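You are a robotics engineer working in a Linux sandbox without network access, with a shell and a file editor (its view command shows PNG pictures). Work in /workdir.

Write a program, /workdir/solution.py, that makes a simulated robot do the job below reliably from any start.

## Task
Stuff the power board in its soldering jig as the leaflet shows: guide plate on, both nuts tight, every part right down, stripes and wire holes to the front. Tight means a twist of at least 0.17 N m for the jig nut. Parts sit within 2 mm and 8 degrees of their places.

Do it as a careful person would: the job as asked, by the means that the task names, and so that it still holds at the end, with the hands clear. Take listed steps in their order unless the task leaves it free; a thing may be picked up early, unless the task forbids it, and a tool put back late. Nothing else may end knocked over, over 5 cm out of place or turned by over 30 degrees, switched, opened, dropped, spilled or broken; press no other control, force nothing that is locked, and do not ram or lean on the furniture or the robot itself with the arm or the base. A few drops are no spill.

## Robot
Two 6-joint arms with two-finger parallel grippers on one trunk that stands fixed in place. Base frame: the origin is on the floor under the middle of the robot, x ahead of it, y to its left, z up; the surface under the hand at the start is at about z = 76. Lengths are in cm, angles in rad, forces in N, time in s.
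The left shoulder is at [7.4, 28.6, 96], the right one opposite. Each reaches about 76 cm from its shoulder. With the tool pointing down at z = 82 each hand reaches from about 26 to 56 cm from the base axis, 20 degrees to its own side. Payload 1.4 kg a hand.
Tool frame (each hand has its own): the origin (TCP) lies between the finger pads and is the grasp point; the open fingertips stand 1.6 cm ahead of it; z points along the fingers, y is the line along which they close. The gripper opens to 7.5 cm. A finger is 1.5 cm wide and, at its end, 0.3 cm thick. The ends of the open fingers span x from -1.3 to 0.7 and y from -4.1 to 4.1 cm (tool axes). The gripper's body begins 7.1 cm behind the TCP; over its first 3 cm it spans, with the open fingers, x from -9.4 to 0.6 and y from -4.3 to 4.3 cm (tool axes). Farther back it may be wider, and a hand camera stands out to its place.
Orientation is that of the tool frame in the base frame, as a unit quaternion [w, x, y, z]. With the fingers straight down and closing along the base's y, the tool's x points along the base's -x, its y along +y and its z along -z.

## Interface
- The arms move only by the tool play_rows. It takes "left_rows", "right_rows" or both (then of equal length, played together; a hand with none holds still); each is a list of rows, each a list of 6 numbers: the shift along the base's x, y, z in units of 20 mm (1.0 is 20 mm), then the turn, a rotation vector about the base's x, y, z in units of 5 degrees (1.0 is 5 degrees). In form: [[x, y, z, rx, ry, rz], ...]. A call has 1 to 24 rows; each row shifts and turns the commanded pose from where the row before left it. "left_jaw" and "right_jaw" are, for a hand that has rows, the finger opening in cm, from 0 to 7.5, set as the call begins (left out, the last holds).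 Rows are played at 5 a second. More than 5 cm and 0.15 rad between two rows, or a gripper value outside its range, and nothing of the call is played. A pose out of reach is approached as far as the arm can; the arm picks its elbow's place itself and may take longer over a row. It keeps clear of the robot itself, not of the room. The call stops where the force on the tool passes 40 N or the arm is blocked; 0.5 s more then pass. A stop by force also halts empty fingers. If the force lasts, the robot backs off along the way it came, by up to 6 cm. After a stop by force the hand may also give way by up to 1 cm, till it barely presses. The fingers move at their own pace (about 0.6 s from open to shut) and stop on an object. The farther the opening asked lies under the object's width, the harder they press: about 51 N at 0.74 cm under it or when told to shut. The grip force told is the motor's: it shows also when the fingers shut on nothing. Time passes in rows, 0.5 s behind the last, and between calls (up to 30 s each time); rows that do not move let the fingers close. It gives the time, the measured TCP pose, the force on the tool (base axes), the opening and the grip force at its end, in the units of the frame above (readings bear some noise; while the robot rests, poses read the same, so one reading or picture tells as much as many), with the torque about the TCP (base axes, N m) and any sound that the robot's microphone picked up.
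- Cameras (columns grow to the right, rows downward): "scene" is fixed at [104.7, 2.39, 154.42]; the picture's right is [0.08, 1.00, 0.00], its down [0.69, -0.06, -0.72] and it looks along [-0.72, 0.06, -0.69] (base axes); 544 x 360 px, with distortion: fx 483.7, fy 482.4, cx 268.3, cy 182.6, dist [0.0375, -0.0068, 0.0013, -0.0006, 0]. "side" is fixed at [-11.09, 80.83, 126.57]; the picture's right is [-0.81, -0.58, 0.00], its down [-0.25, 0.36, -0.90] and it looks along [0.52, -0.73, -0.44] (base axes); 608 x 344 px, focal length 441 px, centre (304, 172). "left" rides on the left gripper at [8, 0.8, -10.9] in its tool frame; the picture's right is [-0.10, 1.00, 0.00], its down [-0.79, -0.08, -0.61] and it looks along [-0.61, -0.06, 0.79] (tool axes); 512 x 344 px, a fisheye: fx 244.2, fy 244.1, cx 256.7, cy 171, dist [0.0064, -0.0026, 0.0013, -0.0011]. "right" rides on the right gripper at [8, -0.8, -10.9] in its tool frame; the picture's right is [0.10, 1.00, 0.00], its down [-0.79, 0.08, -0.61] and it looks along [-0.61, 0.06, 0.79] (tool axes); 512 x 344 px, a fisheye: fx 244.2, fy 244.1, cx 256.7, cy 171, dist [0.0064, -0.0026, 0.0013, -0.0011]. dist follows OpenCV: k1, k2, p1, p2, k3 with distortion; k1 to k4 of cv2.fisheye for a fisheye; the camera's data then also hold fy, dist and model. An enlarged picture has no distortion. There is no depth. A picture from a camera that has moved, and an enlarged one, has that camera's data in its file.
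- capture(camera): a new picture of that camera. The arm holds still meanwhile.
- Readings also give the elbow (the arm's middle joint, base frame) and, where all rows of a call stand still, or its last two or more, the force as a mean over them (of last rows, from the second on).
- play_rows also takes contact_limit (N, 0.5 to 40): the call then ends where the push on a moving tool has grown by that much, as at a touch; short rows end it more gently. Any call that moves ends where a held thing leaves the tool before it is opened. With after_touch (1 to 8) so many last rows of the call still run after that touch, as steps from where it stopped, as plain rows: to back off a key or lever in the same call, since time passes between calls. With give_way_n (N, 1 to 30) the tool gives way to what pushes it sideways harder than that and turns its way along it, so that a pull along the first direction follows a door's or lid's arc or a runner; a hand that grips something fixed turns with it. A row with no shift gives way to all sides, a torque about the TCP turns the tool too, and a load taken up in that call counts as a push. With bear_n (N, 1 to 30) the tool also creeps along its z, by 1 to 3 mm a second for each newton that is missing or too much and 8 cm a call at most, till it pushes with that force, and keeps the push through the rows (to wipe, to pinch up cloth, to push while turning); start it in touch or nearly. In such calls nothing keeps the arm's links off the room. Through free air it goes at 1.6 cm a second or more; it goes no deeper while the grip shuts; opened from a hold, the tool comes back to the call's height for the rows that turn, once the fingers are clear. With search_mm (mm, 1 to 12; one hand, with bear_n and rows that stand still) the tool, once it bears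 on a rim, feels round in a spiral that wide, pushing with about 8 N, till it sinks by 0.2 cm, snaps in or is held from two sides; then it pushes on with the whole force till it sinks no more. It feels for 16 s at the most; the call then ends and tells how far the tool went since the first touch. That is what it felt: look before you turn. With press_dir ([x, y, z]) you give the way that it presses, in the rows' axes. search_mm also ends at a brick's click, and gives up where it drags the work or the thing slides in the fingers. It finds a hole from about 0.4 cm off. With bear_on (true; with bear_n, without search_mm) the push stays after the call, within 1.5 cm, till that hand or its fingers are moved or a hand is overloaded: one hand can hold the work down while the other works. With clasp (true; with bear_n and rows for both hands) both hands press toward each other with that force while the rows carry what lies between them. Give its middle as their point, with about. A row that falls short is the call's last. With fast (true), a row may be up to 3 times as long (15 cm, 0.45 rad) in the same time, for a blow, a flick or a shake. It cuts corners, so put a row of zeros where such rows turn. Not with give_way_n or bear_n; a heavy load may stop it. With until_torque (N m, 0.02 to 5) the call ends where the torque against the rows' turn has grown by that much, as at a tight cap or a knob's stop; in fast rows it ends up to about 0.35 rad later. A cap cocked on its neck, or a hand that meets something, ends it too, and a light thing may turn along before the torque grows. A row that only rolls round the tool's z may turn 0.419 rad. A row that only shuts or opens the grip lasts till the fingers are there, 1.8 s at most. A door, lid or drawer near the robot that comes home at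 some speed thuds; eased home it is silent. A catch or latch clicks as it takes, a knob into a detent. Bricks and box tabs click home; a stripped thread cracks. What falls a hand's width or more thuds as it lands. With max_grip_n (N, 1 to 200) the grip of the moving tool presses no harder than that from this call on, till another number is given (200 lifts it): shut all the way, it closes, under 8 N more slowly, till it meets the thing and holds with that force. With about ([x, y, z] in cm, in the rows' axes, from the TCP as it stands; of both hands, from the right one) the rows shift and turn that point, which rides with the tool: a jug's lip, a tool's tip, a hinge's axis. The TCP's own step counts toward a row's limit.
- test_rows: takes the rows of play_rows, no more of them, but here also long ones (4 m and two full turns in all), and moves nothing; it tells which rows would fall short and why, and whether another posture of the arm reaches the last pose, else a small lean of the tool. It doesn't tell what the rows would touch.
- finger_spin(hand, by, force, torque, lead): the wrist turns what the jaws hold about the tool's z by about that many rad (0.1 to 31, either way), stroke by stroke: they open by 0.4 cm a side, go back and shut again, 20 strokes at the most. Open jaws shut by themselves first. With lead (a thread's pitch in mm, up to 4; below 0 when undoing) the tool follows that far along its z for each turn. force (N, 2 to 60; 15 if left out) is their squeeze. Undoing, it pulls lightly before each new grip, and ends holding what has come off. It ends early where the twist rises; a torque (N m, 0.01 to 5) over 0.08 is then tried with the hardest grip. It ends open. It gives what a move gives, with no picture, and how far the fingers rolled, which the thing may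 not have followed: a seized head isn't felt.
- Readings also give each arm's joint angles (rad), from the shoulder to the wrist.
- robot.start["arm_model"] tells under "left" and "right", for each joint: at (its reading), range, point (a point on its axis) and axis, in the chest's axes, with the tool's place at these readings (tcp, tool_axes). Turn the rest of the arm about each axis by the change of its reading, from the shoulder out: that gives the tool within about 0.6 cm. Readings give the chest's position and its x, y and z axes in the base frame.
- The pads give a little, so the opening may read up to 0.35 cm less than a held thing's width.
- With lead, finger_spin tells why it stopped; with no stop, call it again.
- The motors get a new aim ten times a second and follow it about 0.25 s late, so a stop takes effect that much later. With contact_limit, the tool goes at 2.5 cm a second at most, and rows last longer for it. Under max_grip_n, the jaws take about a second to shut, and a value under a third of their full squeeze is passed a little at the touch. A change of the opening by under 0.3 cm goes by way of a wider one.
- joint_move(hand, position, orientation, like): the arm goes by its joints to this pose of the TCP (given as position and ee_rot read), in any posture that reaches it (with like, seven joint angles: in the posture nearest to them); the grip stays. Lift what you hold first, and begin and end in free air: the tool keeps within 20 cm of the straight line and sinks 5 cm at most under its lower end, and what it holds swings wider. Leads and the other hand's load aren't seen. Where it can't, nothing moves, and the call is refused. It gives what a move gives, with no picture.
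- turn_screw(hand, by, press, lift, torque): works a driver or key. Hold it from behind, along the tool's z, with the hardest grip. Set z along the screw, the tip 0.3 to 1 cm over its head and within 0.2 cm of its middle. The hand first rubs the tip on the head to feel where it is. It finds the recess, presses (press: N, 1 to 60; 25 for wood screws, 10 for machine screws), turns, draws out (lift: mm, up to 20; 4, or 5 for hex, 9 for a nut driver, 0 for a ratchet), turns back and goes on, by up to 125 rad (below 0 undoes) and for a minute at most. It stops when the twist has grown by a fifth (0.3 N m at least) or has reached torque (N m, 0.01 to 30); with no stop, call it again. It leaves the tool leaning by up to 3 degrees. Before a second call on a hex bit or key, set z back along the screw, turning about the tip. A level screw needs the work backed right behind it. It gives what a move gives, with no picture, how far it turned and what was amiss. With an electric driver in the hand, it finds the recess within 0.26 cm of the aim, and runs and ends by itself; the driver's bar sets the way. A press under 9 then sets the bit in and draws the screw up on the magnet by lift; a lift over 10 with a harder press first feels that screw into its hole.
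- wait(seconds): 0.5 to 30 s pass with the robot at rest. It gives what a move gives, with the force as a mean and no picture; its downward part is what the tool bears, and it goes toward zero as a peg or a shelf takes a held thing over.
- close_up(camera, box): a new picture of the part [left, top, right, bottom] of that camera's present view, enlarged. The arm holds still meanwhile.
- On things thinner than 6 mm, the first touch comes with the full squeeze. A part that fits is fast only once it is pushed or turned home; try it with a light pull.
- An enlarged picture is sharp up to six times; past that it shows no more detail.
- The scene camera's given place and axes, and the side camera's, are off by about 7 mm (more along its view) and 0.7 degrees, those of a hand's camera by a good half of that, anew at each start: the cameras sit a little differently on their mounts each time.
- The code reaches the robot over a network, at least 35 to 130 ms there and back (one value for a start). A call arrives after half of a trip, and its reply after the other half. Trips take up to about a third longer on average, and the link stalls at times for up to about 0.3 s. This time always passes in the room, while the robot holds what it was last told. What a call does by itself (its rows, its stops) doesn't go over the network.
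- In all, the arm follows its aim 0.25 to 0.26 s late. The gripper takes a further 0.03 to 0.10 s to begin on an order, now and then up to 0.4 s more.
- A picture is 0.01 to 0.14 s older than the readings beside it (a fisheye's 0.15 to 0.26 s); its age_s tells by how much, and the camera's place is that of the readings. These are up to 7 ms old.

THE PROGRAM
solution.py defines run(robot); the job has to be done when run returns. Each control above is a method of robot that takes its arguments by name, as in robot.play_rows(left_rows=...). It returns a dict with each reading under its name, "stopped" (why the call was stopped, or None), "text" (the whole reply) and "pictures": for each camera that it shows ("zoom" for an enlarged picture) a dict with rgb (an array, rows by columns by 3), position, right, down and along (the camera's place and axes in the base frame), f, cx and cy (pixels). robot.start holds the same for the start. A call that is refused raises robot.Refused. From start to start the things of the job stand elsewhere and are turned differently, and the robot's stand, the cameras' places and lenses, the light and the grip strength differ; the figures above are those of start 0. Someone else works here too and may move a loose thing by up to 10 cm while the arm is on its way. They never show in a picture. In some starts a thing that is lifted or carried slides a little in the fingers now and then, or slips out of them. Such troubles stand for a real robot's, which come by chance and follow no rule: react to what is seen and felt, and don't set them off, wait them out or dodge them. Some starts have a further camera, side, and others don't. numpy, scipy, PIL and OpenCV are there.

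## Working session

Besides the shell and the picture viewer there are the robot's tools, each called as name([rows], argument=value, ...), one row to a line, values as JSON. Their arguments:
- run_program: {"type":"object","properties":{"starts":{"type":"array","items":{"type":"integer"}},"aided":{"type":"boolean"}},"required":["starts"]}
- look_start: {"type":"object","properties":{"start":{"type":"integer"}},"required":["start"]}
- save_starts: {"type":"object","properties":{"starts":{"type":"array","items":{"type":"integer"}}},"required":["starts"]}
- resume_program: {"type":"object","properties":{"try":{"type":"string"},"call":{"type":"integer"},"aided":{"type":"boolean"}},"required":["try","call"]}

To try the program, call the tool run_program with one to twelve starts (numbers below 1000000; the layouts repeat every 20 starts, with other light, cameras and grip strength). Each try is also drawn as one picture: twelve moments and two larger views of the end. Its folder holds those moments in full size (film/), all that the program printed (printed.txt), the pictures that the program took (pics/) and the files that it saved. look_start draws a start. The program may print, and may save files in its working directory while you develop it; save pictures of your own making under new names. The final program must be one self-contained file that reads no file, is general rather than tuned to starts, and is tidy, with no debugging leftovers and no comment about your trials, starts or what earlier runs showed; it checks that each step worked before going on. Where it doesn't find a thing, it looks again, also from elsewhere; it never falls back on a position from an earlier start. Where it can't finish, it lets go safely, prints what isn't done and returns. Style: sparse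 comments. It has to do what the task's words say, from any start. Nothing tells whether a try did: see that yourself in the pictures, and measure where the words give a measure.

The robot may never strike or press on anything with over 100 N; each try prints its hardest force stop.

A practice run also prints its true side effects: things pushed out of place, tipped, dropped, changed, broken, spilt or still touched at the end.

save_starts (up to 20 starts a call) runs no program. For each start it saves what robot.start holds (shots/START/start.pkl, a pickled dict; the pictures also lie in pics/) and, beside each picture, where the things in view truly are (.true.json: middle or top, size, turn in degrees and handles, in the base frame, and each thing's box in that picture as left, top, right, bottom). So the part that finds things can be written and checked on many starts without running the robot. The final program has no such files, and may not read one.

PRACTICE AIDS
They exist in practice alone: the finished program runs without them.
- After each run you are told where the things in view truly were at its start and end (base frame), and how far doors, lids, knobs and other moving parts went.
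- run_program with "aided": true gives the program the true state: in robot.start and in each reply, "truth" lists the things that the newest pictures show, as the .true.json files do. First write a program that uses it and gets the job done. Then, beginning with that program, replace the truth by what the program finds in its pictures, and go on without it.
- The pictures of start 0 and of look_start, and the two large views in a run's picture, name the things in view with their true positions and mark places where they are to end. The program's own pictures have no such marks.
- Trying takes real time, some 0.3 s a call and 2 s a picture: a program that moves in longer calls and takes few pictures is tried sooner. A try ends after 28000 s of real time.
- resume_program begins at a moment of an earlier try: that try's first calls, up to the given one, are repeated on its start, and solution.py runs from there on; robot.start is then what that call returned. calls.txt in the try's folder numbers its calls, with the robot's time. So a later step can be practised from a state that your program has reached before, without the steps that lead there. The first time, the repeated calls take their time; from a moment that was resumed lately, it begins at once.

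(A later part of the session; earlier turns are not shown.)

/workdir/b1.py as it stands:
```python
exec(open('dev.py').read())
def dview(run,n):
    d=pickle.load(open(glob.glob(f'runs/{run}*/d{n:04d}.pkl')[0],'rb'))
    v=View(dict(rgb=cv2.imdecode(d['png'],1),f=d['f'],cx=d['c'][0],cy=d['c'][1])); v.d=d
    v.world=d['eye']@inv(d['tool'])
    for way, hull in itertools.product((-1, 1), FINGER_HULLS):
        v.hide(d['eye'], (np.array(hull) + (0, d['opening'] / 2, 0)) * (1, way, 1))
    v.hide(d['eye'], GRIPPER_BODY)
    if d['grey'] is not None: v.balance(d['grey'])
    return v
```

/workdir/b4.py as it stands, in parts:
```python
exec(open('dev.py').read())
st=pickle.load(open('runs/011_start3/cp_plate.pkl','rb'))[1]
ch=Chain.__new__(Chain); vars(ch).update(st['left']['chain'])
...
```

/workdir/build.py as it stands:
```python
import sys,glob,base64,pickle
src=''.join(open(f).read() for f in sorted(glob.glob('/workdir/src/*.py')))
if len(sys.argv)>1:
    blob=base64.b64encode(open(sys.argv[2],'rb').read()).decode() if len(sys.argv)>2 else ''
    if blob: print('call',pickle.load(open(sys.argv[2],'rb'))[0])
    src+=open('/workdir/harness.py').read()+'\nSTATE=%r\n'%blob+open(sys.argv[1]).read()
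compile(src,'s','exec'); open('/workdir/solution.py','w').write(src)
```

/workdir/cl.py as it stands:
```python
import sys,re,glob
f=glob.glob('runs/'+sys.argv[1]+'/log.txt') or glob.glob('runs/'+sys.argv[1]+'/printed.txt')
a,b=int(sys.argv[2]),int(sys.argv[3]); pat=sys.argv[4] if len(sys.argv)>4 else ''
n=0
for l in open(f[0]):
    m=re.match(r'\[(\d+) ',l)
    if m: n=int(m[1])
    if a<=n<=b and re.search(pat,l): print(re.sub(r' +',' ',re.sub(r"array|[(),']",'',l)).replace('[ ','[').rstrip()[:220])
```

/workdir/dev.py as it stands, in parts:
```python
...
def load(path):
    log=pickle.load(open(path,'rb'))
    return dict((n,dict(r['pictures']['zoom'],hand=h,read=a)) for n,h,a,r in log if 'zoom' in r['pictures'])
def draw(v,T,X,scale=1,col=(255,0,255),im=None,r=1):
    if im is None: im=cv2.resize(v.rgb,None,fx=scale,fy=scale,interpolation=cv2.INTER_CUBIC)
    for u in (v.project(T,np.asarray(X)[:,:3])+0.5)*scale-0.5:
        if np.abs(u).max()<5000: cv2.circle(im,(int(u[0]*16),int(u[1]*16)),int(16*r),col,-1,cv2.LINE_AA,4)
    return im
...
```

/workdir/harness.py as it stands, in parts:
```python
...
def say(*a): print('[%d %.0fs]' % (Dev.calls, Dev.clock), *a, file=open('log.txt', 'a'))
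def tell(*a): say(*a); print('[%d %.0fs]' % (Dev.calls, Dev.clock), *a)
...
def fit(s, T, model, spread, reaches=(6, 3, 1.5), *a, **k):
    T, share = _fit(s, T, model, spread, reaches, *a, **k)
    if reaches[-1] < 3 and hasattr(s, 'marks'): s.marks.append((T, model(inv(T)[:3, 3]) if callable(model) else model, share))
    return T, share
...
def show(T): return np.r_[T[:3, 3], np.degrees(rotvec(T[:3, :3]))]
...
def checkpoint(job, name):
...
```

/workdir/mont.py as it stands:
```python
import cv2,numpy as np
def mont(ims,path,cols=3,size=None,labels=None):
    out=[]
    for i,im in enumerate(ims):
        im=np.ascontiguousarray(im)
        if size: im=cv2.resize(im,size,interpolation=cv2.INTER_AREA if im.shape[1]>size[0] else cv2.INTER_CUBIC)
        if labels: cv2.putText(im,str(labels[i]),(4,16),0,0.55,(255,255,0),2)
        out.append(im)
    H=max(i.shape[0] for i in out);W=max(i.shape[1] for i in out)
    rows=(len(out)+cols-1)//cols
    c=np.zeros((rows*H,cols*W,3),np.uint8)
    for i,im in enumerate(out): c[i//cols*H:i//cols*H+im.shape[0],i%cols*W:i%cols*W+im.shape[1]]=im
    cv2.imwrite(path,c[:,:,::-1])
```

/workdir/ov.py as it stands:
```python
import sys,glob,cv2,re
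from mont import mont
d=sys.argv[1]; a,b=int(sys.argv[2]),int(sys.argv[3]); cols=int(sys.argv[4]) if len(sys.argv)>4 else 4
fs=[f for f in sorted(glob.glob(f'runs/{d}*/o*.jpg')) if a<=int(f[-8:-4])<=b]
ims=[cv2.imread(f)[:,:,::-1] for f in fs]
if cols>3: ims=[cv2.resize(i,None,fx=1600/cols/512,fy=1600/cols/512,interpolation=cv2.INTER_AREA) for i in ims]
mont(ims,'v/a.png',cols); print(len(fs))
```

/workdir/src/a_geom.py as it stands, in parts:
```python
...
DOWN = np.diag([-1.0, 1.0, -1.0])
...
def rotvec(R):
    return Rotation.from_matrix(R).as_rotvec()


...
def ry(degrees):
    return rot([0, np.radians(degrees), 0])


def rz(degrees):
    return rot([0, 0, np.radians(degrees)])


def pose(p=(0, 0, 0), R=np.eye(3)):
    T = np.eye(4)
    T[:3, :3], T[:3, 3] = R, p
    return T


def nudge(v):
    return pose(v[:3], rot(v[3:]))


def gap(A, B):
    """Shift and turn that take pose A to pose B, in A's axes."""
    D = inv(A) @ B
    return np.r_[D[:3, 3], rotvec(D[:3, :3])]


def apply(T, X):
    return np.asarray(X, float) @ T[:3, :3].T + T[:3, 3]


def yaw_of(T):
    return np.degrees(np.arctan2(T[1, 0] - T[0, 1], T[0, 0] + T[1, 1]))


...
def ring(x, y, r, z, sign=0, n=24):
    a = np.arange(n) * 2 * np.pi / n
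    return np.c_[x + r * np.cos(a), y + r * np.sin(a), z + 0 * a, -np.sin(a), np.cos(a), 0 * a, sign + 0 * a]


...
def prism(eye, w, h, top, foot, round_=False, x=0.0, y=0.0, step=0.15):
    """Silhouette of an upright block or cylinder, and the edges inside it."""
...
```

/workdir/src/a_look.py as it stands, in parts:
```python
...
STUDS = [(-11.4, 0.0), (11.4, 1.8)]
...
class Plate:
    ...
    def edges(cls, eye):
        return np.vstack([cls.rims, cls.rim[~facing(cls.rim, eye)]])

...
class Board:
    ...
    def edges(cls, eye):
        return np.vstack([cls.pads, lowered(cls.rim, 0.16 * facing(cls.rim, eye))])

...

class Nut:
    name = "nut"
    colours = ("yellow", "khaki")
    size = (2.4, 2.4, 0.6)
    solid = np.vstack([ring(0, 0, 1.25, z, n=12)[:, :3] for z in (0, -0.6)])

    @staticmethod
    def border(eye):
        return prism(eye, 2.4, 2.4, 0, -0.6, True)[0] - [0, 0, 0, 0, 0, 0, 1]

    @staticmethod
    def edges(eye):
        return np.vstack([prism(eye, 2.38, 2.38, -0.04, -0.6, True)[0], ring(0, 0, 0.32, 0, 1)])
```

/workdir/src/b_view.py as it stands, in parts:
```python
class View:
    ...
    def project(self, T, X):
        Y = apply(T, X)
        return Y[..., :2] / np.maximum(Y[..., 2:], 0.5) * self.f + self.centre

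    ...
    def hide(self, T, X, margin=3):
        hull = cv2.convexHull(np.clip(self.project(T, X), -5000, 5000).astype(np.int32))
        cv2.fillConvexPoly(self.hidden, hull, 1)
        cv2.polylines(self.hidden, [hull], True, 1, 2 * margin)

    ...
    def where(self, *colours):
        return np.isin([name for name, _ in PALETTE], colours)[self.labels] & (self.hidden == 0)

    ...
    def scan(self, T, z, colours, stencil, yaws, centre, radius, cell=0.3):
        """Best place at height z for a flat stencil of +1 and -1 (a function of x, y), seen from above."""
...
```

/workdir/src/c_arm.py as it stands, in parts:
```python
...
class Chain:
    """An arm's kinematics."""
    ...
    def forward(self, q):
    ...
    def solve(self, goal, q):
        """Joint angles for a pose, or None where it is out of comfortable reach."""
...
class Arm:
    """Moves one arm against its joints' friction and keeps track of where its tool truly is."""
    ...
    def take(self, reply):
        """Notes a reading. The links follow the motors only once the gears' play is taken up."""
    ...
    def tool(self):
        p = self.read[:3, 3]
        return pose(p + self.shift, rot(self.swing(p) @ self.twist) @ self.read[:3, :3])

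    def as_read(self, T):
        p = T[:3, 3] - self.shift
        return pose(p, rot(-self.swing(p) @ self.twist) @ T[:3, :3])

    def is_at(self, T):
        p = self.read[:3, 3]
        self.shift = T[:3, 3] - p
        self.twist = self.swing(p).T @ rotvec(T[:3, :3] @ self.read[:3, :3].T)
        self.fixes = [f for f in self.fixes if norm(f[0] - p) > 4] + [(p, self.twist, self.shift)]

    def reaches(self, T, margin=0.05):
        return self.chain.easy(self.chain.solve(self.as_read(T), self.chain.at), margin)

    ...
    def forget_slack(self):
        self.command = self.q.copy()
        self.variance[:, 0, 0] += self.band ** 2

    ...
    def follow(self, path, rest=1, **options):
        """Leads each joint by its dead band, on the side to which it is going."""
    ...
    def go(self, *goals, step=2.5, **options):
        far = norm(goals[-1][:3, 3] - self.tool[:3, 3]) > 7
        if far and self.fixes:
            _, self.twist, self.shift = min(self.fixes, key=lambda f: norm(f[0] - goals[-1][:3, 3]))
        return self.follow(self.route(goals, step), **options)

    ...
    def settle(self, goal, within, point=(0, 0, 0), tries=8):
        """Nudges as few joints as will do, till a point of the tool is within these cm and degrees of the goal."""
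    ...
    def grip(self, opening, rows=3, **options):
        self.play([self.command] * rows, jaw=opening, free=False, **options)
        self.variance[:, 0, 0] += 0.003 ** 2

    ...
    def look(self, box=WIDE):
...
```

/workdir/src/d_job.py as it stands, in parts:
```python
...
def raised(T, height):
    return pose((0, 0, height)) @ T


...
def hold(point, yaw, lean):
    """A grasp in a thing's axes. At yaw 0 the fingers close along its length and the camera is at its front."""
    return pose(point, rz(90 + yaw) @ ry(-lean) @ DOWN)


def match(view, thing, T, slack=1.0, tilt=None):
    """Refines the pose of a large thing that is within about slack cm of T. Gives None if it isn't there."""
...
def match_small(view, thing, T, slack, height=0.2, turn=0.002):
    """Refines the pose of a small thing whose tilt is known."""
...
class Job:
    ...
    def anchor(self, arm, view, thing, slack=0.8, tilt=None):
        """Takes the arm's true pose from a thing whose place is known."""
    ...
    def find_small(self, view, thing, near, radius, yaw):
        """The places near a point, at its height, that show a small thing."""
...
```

```bash
cd /workdir && cat > b2.py <<'E'
exec(open('b1.py').read())
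np.set_printoptions(precision=2)
st=pickle.load(open(f'runs/011_start3/cp_plate.pkl','rb'))[1]; H=st['home']; ims=[]; O={0:[],1:[]}
for f in sorted(glob.glob(f'runs/013_start3/d0*.pkl'))+['runs/011_start3/d0094.pkl']:
    n=int(f[-8:-4]); v=dview(f.split('/')[1],n); P=match(v,Plate,v.world@H,0.8)
    if P is None: continue
    v.world=P@inv(H)
    for T in Job.find_small(None,v,Nut,apply(H,(0,-10.7,-1.3)),10,-90):
        C=v.world@T; C2,sh=v.fit(C,ring(0,0,0.32,0,1),(.2,.2,.001,.001,.001,.001),(3,2,1.5))
        O[int(gap(H,T)[0]>0)].append((v,P,v.project(C2,[(0,0,0)])[0]))
for k in O:
    r=least_squares(lambda X:np.concatenate([v.project(P,[X])[0]-u for v,P,u in O[k]]),(0,-10,-1)); print(r.x,r.fun)
    for v,P,u in O[k]:
        C=P@pose(r.x); c=np.rint(u).astype(int); s=4
        im=draw(v,C,Nut.edges(inv(C)[:3,3])[::2],s,r=1); im=np.pad(im,((200,200),(200,200),(0,0)))
        ims.append(im[c[1]*s+40:c[1]*s+360,c[0]*s+40:c[0]*s+360])
mont(ims,'v/a.png',5)
E
python b2.py
```

```text
[ -3.96 -10.57  -1.49] [-0.1  -0.09  0.17  0.31  0.01 -0.06  0.32  0.13 -0.18 -0.15]
[  4.05 -10.56  -1.53] [ 0.12  0.12  0.04  0.26  0.05 -0.02 -0.38 -0.32  0.06  0.09]
```

View /workdir/v/a.png

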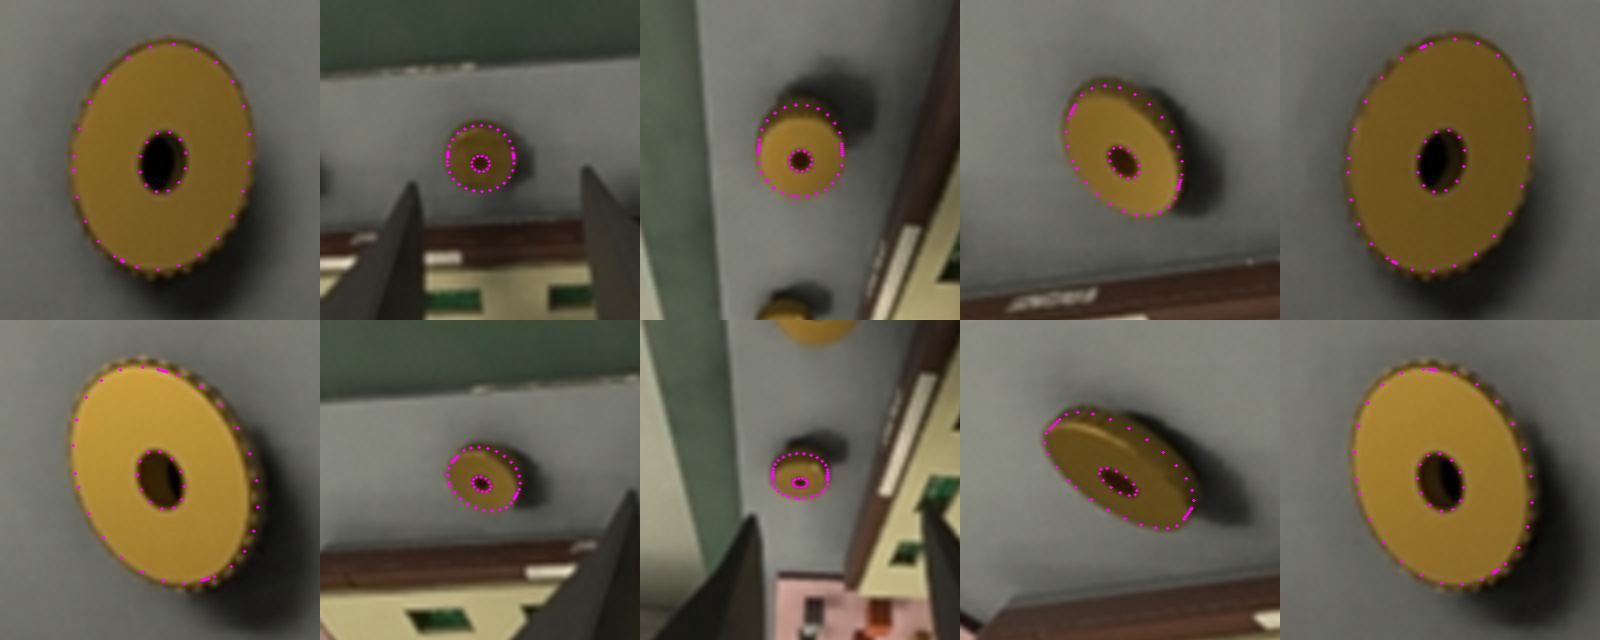

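```bash
cd /workdir && python - <<'E'
s=open('/workdir/src/a_look.py').read()
a=s.index('class Nut:')
s=s[:a]+'''class Nut:
    name = "nut"
    colours = ("yellow", "khaki")
    size = (2.44, 2.44, 0.8)
    solid = np.vstack([ring(0, 0, 1.25, z, n=12)[:, :3] for z in (0, -0.8)])

    @staticmethod
    def border(eye):
        return prism(eye, 2.44, 2.44, -0.05, -0.8, True)[0] - [0, 0, 0, 0, 0, 0, 1]

    @staticmethod
    def edges(eye):
        return np.vstack([prism(eye, 2.44, 2.44, -0.05, -0.8, True, step=0.3)[0], ring(0, 0, 0.32, 0, 1, 36)])
'''
open('/workdir/src/a_look.py','w').write(s)
E
cat > s2.py <<'E'
def script(job):
    arm=job.left; job.where[Plate]=H=job.home; arm.band+=arm.PLAY
    arm.go(pose((44,11,86),DOWN)); v=arm.look(); job.anchor(arm,v,Plate)
    N=job.find_small(v,Nut,apply(H,(-4,-10.6,-1.5)),10,yaw_of(H))[0]
    grasp=hold((0,0,0.85),0,0)
    for h in (3,1.3):
        arm.go(raised(N@grasp,h),step=max(1,h),jaw=4.0); v=arm.look(); job.anchor(arm,v,Plate)
        N=inv(v.world)@match_small(v,Nut,v.world@N,0.5,0.01); say('nut',gap(H,N))
    arm.go(N@grasp,step=0.5); arm.settle(N@grasp,(0.1,0.15,0.1,1,1,2),tries=4)
    arm.look(Arm.NEAR)
    local=inv(arm.tool)@N
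    arm.grip(0); arm.go(raised(arm.tool,6),step=1.5)
    v=arm.look(Arm.NEAR); l2=inv(arm.eye)@match_small(v,Nut,arm.eye@local,0.3,0.05); say('local',show(local),show(l2)); local=l2
    home=H@pose((*STUDS[0],1.2))
    for h in (3,1.7,1.7,1.7):
        goal=raised(home,h)@inv(local)
        arm.go(goal,step=2.5 if h>2 else 0.5)
        if h<2: arm.settle(goal,(0.05,0.05,0.1,0.8,0.8,5),local[:3,3],4)
        v=arm.look(); v.hide(arm.eye@local,Nut.solid); job.anchor(arm,v,Plate); say('over',gap(home,arm.tool@local)*[1,1,1,57,57,57])
    job.local=local; job.nuthome=home; checkpoint(job,'nutover')
    def st(n):
        v=arm.look(); v.hide(arm.eye@local,Nut.solid); job.anchor(arm,v,Plate)
        T=match_small(v,Nut,arm.eye@local,0.5,0.3)
        tell(n,gap(home,arm.tool@local)*[1,1,1,57,57,57],None if T is None else gap(home,inv(v.world)@T)[:3],arm.opening,arm.reply['left_ft_force'])
        arm.look(Arm.NEAR)
    arm.go(raised(home,0.6)@inv(local),step=0.25,free=False); st('down')
    checkpoint(job,'nutdown')
    r=job.robot.finger_spin(hand='left',by=6.3,force=15,torque=0.25,lead=1); arm.take(r); arm.forget_slack(); st('spun')
E
python build.py s2.py runs/011_start3/cp_plate.pkl
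```

```text
call 94
```

resume_program(try="runs/011_start3", call=94)

```text
start 3: the program ran to its end; ended at 207 s after 34 calls; force stops 0; side effects: power jig is still touched; power guide is still touched; picture: runs/014_start3/film.png
truly, at the start (base frame, cm): bare power board middle [45.2, 30.5, 79.0], turned 0.0 degrees; guide plate middle [45.2, 45.5, 78.9], turned 0.0 degrees; transformer middle [52.4, -8.4, 78.8], turned -90.0 degrees; ring choke middle [52.4, -15.2, 78.9], turned -90.0 degrees; large capacitor middle [52.4, -21.6, 79.0], turned -90.0 degrees; large capacitor middle [52.4, -27.6, 79.0], turned -90.0 degrees; small capacitor middle [47.2, -21.6, 78.5], turned -90.0 degrees; small capacitor middle [47.2, -27.6, 78.5], turned -90.0 degrees; film capacitor middle [47.0, -8.4, 78.3], turned -90.0 degrees; film capacitor middle [47.0, -14.8, 78.3], turned -90.0 degrees; relay middle [42.2, -8.4, 78.3], turned -90.0 degrees; relay middle [42.2, -14.8, 78.3], turned -90.0 degrees; relay middle [42.2, -21.6, 78.3], turned -90.0 degrees; relay middle [42.2, -27.6, 78.3], turned -90.0 degrees; three-way terminal middle [37.6, -14.8, 78.3], turned -90.0 degrees; three-way terminal middle [37.6, -21.6, 78.3], turned -90.0 degrees
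truly, at the end (base frame, cm): bare power board middle [46.4, 10.0, 80.2], turned -90.0 degrees; guide plate middle [46.4, 10.0, 80.6], turned -90.0 degrees; transformer middle [52.4, -8.4, 78.8], turned -90.0 degrees; ring choke middle [52.4, -15.2, 78.9], turned -90.0 degrees; large capacitor middle [52.4, -21.6, 79.0], turned -90.0 degrees; large capacitor middle [52.4, -27.6, 79.0], turned -90.0 degrees; small capacitor middle [47.2, -21.6, 78.5], turned -90.0 degrees; small capacitor middle [47.2, -27.6, 78.5], turned -90.0 degrees; film capacitor middle [47.0, -8.4, 78.3], turned -90.0 degrees; film capacitor middle [47.0, -14.8, 78.3], turned -90.0 degrees; relay middle [42.2, -8.4, 78.3], turned -90.0 degrees; relay middle [42.2, -14.8, 78.3], turned -90.0 degrees; relay middle [42.2, -21.6, 78.3], turned -90.0 degrees; relay middle [42.2, -27.6, 78.3], turned -90.0 degrees; three-way terminal middle [37.6, -14.8, 78.3], turned -90.0 degrees; three-way terminal middle [37.6, -21.6, 78.3], turned -90.0 degrees
[124 144s] down [ 0.03 -0.08  0.96  0.2  -0.19 -0.14] None 2.4 [0.4, -0.6, 5.6]
[127 206s] spun [   0.46    1.04   -0.97   -0.21    1.95 -134.72] None 5.73 [-3.5, 2.2, 5.8]
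[128 206s] END wall 240
```

```bash
cd /workdir && python cl.py 014_start3 0 200; python ov.py 014 98 130 5
```

```text
[95 117s] go left [44. 11. 86.] miss [-0.14 -0.23 0.13 -0.11 0.38 0.01]
[96 117s] is_at left [0.21 -0.11 0.05] [-2.55 3.14 2.47]
[97 119s] go left [35.96 13.4 82.31] miss [0.16 0.07 -0.21 0.1 -0.23 -0.14]
[98 119s] is_at left [0.04 0.12 0.02] [-2.6 3.15 2.51]
[98 119s] nut [-3.95 -10.67 -1.33 -0. -0. 0. ]
[99 120s] go left [35.88 13.41 80.61] miss [0. -0.08 0.1 -0.18 -0.09 -0.06]
[100 120s] is_at left [0.1 0.13 0.06] [-2.29 2.82 2.82]
[100 120s] nut [-3.95 -10.73 -1.33 -0. -0. 0. ]
[101 122s] go left [35.82 13.41 79.31] miss [0.04 -0.05 0.06 0.21 0.35 0.02]
[101 122s] settle True 0 [0.04 -0.05 0.06 0.21 0.35 0.02]
[103 124s] grip 0 2.4 51.9
[104 126s] go left [35.74 13.45 85.19] miss [-0.16 0.27 -0.04 0.16 0.34 0.39]
[105 126s] local [-0.03 -0.04 0.79 126.98 -127.02 -0.17] [-0.01 -0. 0.72 126.98 -127.03 -0.16]
[106 128s] go left [46.78 20.51 84.71] miss [0.11 0.11 -0.03 -0.06 0.18 -0.42]
[107 128s] is_at left [0.47 -0.56 0.08] [-2.63 2.92 2.39]
[107 128s] over [0.56 0.17 3.07 0.38 -0.05 0.34]
[108 130s] go left [46.78 20.51 83.41] miss [-0.09 -0. 0.05 0.01 0.11 0.13]
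[109 131s] settle True 1 [0.03 -0.01 0.03 -0.04 -0.17 -0.14]
[110 131s] is_at left [0.36 -0.55 0.02] [-2.55 3.05 2.27]
[110 131s] over [-0.01 -0.14 1.6 -0.29 0.13 0.03]
[111 132s] go left [46.78 20.51 83.41] miss [-0.34 0.11 -0.42 -0.01 0.44 -0.29]
[115 136s] settle False 4 [0.04 -0.01 0.11 -0.29 -1.13 0.18]
[116 136s] is_at left [0.44 -0.59 0.05] [-2.57 2.93 2.56]
[116 136s] over [0.02 0.04 1.62 -1.02 0.22 0.11]
[117 138s] go left [46.78 20.51 83.41] miss [-0.09 0.01 0.21 -0.15 -0.48 0.21]
[121 142s] settle False 4 [-0.12 0.03 -0.13 -0.1 -0.14 0.08]
[122 142s] is_at left [0.33 -0.57 -0.01] [-2.68 3.11 2.29]
[122 142s] over [0.01 0.01 1.77 -0.33 0. -0.35]
[122 142s] CHECKPOINT nutover wall 63
[123 144s] go left [46.78 20.51 82.31] miss [0.08 -0.01 -0.26 0.06 0.12 0.33]
[124 144s] is_at left [0.32 -0.61 0.09] [-2.81 3. 2.48]
[124 144s] down [0.03 -0.08 0.96 0.2 -0.19 -0.14] None 2.4 [0.4 -0.6 5.6]
[125 144s] CHECKPOINT nutdown wall 74
[126 206s] finger_spin {hand: left by: 6.3 force: 15 torque: 0.25 lead: 1} [fingers rolled: 1.955 strokes: 4 stopped: the grip shut on nothing]
[127 206s] is_at left [0.25 0.02 -0.2 ] [-1.65 2.15 1.87]
[127 206s] spun [0.46 1.04 -0.97 -0.21 1.95 -134.72] None 5.73 [-3.5 2.2 5.8]
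[128 206s] END wall 240
12
```

View /workdir/v/a.png

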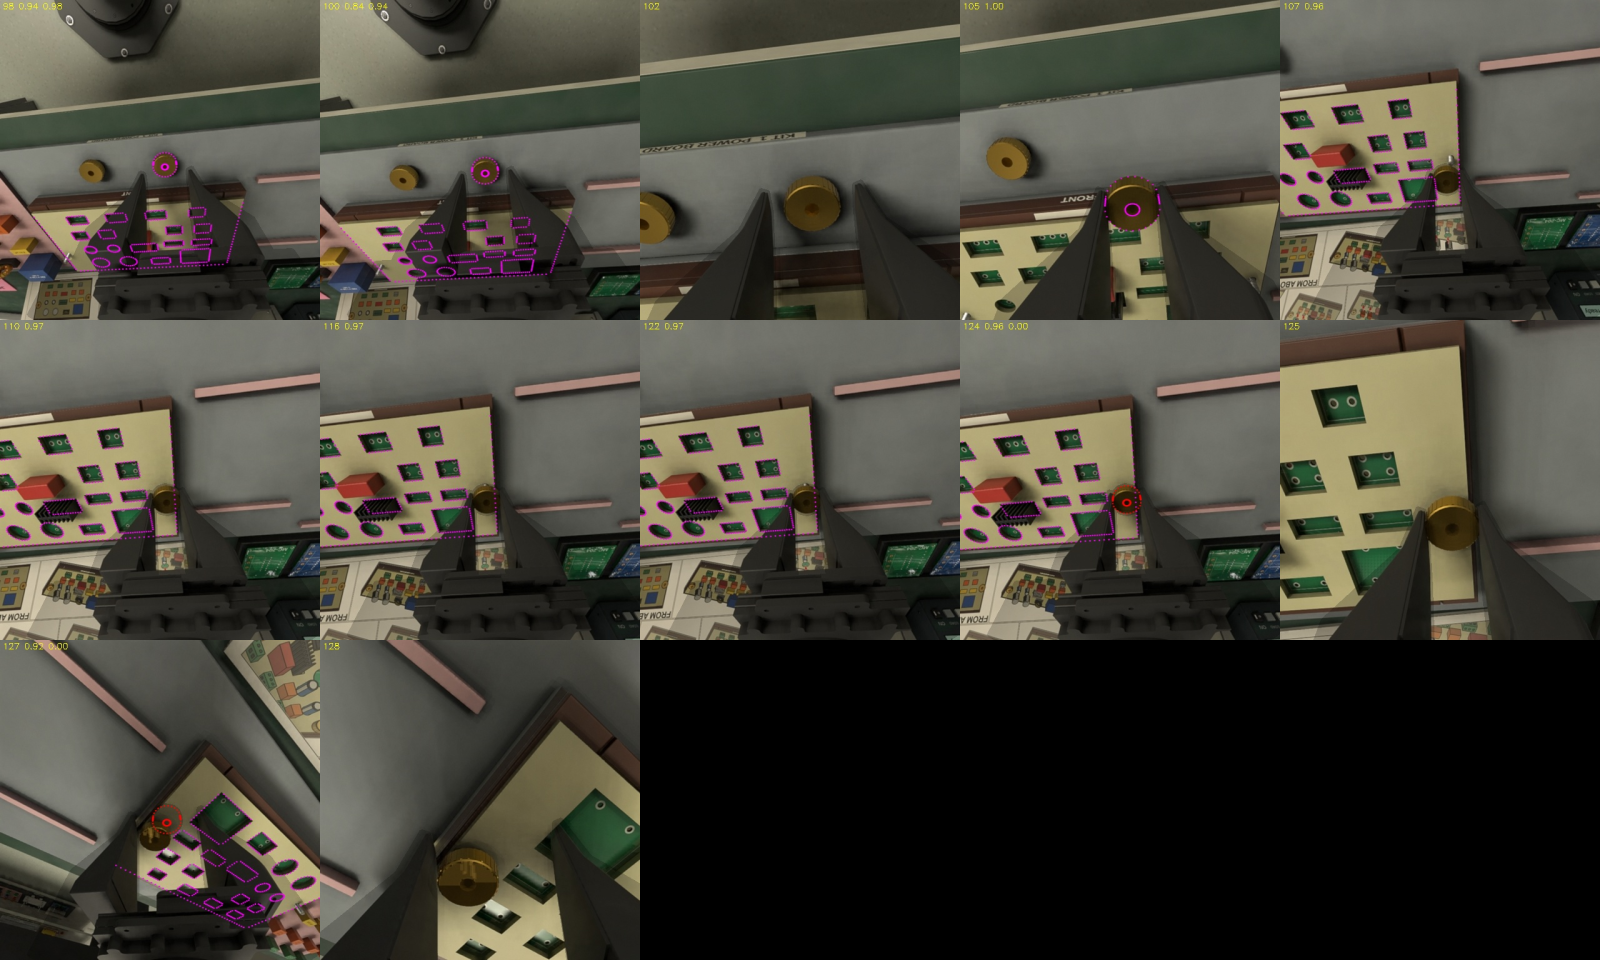

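```bash
cd /workdir && cat > b2.py <<'E'
exec(open('b1.py').read())
np.set_printoptions(precision=2)
st=pickle.load(open(f'runs/011_start3/cp_plate.pkl','rb'))[1]; H=st['home']; ims=[]
for n,n0 in ((125,124),(128,127)):
    v=dview('014',n); v0=dview('014',n0); P=v0.d['marks'][0][0]; P=match(v,Plate,P,0.3) if match(v,Plate,P,0.3) is not None else P
    for h in np.arange(1.4,2.5,0.2):
        C=P@pose((*STUDS[0],h)); T,sh=v.fit(C,Nut.edges,(.01,.01,.3,.001,.001,.001),(5,3,1.5)); print(n,round(h,1),round(sh,2),gap(P,T)[:3])
        if sh>0.5: B=T
    im=draw(v,B,Nut.edges(inv(B)[:3,3])[::2],3,r=1); c=(v.project(B,[(0,0,0)])[0]*3).astype(int); im=(255*(im/255)**0.6).astype(np.uint8)
    ims.append(im[c[1]-250:c[1]+200,c[0]-250:c[0]+250])
fs=sorted(glob.glob('runs/014_start3/film/*')); print(fs)
mont(ims,'v/a.png',5)
E
python b2.py
```

```text
125 1.4 0.33 [-11.39   0.     1.77]
125 1.6 0.7 [-11.39  -0.     1.98]
125 1.8 0.8 [-11.36  -0.     2.05]
125 2.0 0.76 [-11.36  -0.01   2.05]
125 2.2 0.78 [-11.36  -0.01   2.05]
125 2.4 0.8 [-11.36  -0.01   2.05]
128 1.4 0.52 [-11.4   -0.     1.66]
128 1.6 0.43 [-11.4   -0.     1.69]
128 1.8 0.44 [-11.39   0.01   1.86]
128 2.0 0.48 [-11.39   0.01   1.9 ]
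128 2.2 0.49 [-11.39   0.01   1.93]
128 2.4 0.26 [-11.39   0.01   2.38]
['runs/014_start3/film/00_116s.png', 'runs/014_start3/film/01_116s.png', 'runs/014_start3/film/02_122s.png', 'runs/014_start3/film/03_122s.png', 'runs/014_start3/film/04_130s.png', 'runs/014_start3/film/05_130s.png', 'runs/014_start3/film/06_138s.png', 'runs/014_start3/film/07_138s.png', 'runs/014_start3/film/08_206s.png', 'runs/014_start3/film/09_206s.png', 'runs/014_start3/film/10_207s.png', 'runs/014_start3/film/11_207s.png']
```

View /workdir/v/a.png

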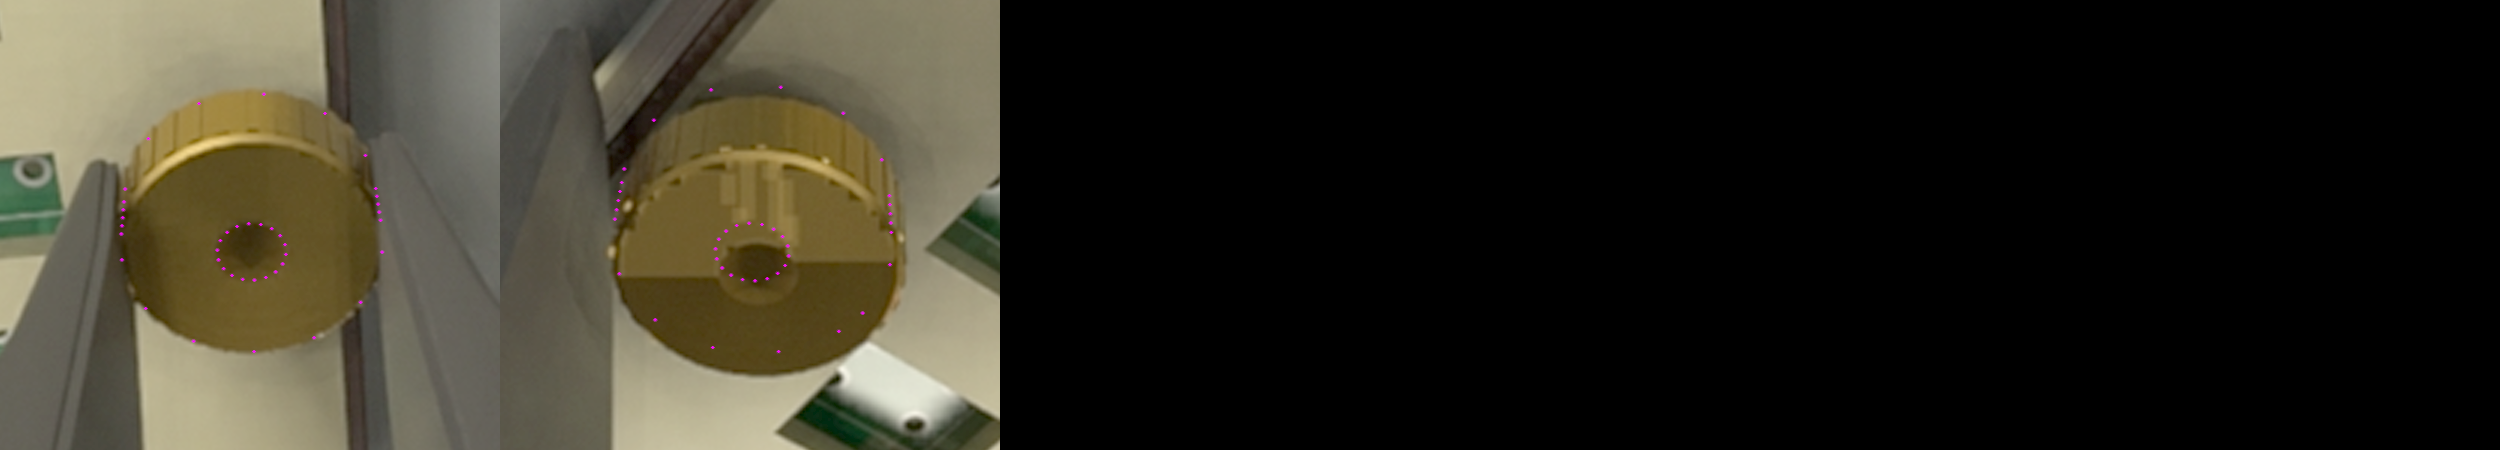

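```bash
cd /workdir && cat > s2.py <<'E'
def script(job):
    job.where[Plate]=H=job.home
    rng=np.random.default_rng(2); log=[]
    for arm,sg in ((job.left,1),(job.right,-1)):
        arm.band+=arm.PLAY; n=0; P=[]
        while len(P)<36:
            p=(rng.uniform(35,53),rng.uniform(-12,22) if sg>0 else rng.uniform(-16,14),rng.uniform(85.5,88))
            T=pose(p,rz(rng.uniform(-120,120) if len(P)%2 else 0)@ry(-rng.uniform(0,30))@DOWN)
            if arm.reaches(T,0.12): P.append(T)
        P.sort(key=lambda T:round(yaw_of(T@pose(R=DOWN))/40)*100+T[1,3])
        for T in P:
            try:
                q=arm.chain.solve(arm.as_read(T),arm.chain.at)
                n=int(np.abs(q-arm.q).max()/0.1)+2
                path=np.linspace(arm.q,q,n)
                if min(arm.chain.forward(x)[0][2,3] for x in path)<84.5: continue
                arm.follow(path,rest=2)
            except Trouble: continue
            v=arm.look([56,0,456,320]); S=match(v,Plate,v.world@H,2.0)
            if S is None:
                sc,G=v.scan(v.world,H[2,3],Plate.colours,Plate.stencil,yaw_of(H)+np.arange(-9,10,3),H[:3,3],5); S=match(v,Plate,v.world@G,2.0)
            if S is not None:
                t=H@inv(S)@arm.eye; log.append((arm.side,arm.q,arm.read,t,v.doubt,v.points)); arm.is_at(t)
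        arm.go(raised(arm.tool,5)) if arm.reaches(raised(arm.tool,5)) else None
        q=arm.chain.solve(pose((33,28*sg,92),DOWN),arm.chain.at); arm.follow(np.linspace(arm.q,q,24))
    pickle.dump(log,open('err.pkl','wb')); tell(len(log))
E
python build.py s2.py runs/011_start3/cp_plate.pkl
```

```text
call 94
```

resume_program(try="runs/011_start3", call=94)

```text
start 3: the program ran to its end; ended at 255 s after 108 calls; force stops 0; side effects: none; picture: runs/015_start3/film.png
truly, at the start (base frame, cm): bare power board middle [45.2, 30.5, 79.0], turned 0.0 degrees; guide plate middle [45.2, 45.5, 78.9], turned 0.0 degrees; transformer middle [52.4, -8.4, 78.8], turned -90.0 degrees; ring choke middle [52.4, -15.2, 78.9], turned -90.0 degrees; large capacitor middle [52.4, -21.6, 79.0], turned -90.0 degrees; large capacitor middle [52.4, -27.6, 79.0], turned -90.0 degrees; small capacitor middle [47.2, -21.6, 78.5], turned -90.0 degrees; small capacitor middle [47.2, -27.6, 78.5], turned -90.0 degrees; film capacitor middle [47.0, -8.4, 78.3], turned -90.0 degrees; film capacitor middle [47.0, -14.8, 78.3], turned -90.0 degrees; relay middle [42.2, -8.4, 78.3], turned -90.0 degrees; relay middle [42.2, -14.8, 78.3], turned -90.0 degrees; relay middle [42.2, -21.6, 78.3], turned -90.0 degrees; relay middle [42.2, -27.6, 78.3], turned -90.0 degrees; three-way terminal middle [37.6, -14.8, 78.3], turned -90.0 degrees; three-way terminal middle [37.6, -21.6, 78.3], turned -90.0 degrees
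truly, at the end (base frame, cm): bare power board middle [46.4, 10.0, 80.2], turned -90.0 degrees; guide plate middle [46.4, 10.0, 80.6], turned -90.0 degrees; transformer middle [52.4, -8.4, 78.8], turned -90.0 degrees; ring choke middle [52.4, -15.2, 78.9], turned -90.0 degrees; large capacitor middle [52.4, -21.6, 79.0], turned -90.0 degrees; large capacitor middle [52.4, -27.6, 79.0], turned -90.0 degrees; small capacitor middle [47.2, -21.6, 78.5], turned -90.0 degrees; small capacitor middle [47.2, -27.6, 78.5], turned -90.0 degrees; film capacitor middle [47.0, -8.4, 78.3], turned -90.0 degrees; film capacitor middle [47.0, -14.8, 78.3], turned -90.0 degrees; relay middle [42.2, -8.4, 78.3], turned -90.0 degrees; relay middle [42.2, -14.8, 78.3], turned -90.0 degrees; relay middle [42.2, -21.6, 78.3], turned -90.0 degrees; relay middle [42.2, -27.6, 78.3], turned -90.0 degrees; three-way terminal middle [37.6, -14.8, 78.3], turned -90.0 degrees; three-way terminal middle [37.6, -21.6, 78.3], turned -90.0 degrees
Traceback (most recent call last):
  File "solution.py", line 965, in run
    script(job)
    ~~~~~~^^^^^
  File "solution.py", line 986, in script
    n=int(np.abs(q-arm.q).max()/0.1)+2
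                 ~^~~~~~
TypeError: unsupported operand type(s) for -: 'NoneType' and 'float'
[202 255s] END wall 236
```

```bash
cd /workdir && cat > b6.py <<'E'
exec(open('b1.py').read())
np.set_printoptions(precision=2)
st=pickle.load(open(f'runs/011_start3/cp_plate.pkl','rb'))[1]; H=st['home']
D={'left':[],'right':[]}
for f in sorted(glob.glob('runs/015_start3/d0*.pkl')):
    d=pickle.load(open(f,'rb'))
    if d['marks'] and d['marks'][-1][1]>0.85: D[d['side']].append((d['q'],d['read'],H@inv(d['marks'][-1][0])@d['eye']))
pickle.dump(D,open('err3.pkl','wb'))
for side in D:
    ch=Chain.__new__(Chain); vars(ch).update(st[side]['chain']); L=D[side]; print(side,len(L))
    def res(x,mode):
        o=[]
        for q,read,T in L:
            dq=x[:6].copy()
            if 'scale' in mode: dq+=x[18:24]*(q-L[0][0])
            F=nudge(x[6:12]*([1,1,1,1,1,1] if 'base' in mode else [1,1,1,0,0,1]))@ch.forward(q+dq)[0]@nudge(x[12:18]*('tool' in mode))
            o.append(np.r_[T[:3,3]-F[:3,3],np.degrees(rotvec(T[:3,:3]@F[:3,:3].T))])
        return np.array(o)
    print('raw',res(np.zeros(24),'').std(0))
    for mode in ('','base','tool','scale','base tool','base tool scale'):
        r=least_squares(lambda x:np.r_[(res(x,mode)/[.08,.08,.08,.2,.2,.2]).ravel(),x/np.r_[[.1]*6,1,1,1,.03,.03,.03,.3,.3,.3,.02,.02,.02,[.03]*6]],np.zeros(24))
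        print('%-16s'%mode,res(r.x,mode).std(0),(r.x[:6]*1e3).round(),r.x[6:9],(r.x[9:12]*1e3).round(),r.x[12:15],(r.x[15:]*1e3).round())
E
python b6.py
```

```text
left 36
raw [0.21 0.42 0.28 1.22 0.39 0.56]
                 [0.07 0.09 0.14 0.37 0.25 0.13] [ -4.  13.   3.  41. -41.  61.] [1.12 1.09 0.37] [  0.   0. -23.] [0. 0. 0.] [0. 0. 0. 0. 0. 0. 0. 0. 0.]
base             [0.07 0.07 0.07 0.28 0.24 0.13] [-27.  17.   2.  48. -53.  62.] [ 2.19  1.69 -0.21] [  5. -17. -45.] [0. 0. 0.] [0. 0. 0. 0. 0. 0. 0. 0. 0.]
tool             [0.07 0.1  0.14 0.34 0.16 0.13] [ -4.  11.   5.  37. -41.  58.] [1.12 1.11 0.23] [ -0.   0. -23.] [ 0.01  0.01 -0.13] [-1.  5. -3.  0.  0.  0.  0.  0.  0.]
scale            [0.07 0.07 0.11 0.28 0.18 0.12] [-10. -25.  -7.  84. -34.  60.] [ 1.31  0.9  -1.12] [  0.  -0. -29.] [-0. -0.  0.] [  0.  -0.   0.   3.  31.   4. -10. -15.   0.]
base tool        [0.07 0.07 0.07 0.21 0.15 0.13] [-31.  19.   2.  46. -53.  59.] [ 2.34  1.57 -0.42] [  4. -20. -49.] [-0.    0.01 -0.16] [-0.  6. -3.  0.  0.  0.  0.  0.  0.]
base tool scale  [0.07 0.07 0.07 0.19 0.13 0.13] [-31.   1.  -0.  64. -48.  58.] [ 2.3   1.34 -0.89] [  2. -18. -49.] [-0.02  0.01 -0.09] [-0.  5. -3.  3. 14.  2. -4. -7.  1.]
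right 16
raw [0.29 0.17 0.18 0.41 0.37 0.11]
                 [0.08 0.06 0.1  0.17 0.17 0.14] [-24.   4.   8.  36.  15.  -7.] [-0.11  0.32  0.28] [ 0.  0. -3.] [0. 0. 0.] [0. 0. 0. 0. 0. 0. 0. 0. 0.]
base             [0.08 0.06 0.07 0.15 0.17 0.1 ] [-37.  11.   7.  37.   5.  -6.] [ 0.53 -0.28  0.03] [ -5. -11.   9.] [0. 0. 0.] [0. 0. 0. 0. 0. 0. 0. 0. 0.]
tool             [0.07 0.04 0.08 0.16 0.13 0.13] [-29.   9.   5.  38.  17.  -9.] [-0.07  0.44  0.36] [-0. -0. -2.] [ 0.17  0.04 -0.13] [-6. -2. -1.  0.  0.  0.  0.  0.  0.]
scale            [0.08 0.05 0.1  0.18 0.15 0.11] [-23.   4.   4.  38.  15.  -3.] [-0.12  0.32  0.19] [ 0. -0. -4.] [ 0. -0. -0.] [ 0. -0.  0. -1. -2. -3. -7.  0.  4.]
base tool        [0.07 0.05 0.07 0.12 0.13 0.11] [-42.  16.   4.  39.  11.  -7.] [0.53 0.09 0.14] [ -3. -11.  11.] [ 0.13  0.04 -0.12] [-7. -1. -1.  0.  0.  0.  0.  0.  0.]
base tool scale  [0.06 0.04 0.07 0.11 0.13 0.1 ] [-43.  24.  -1.  42.  13.  -5.] [0.61 0.15 0.16] [ -1. -13.  14.] [ 0.15  0.03 -0.16] [-7.  0. -1. -1.  3.  6.  5. -3.  2.]
```

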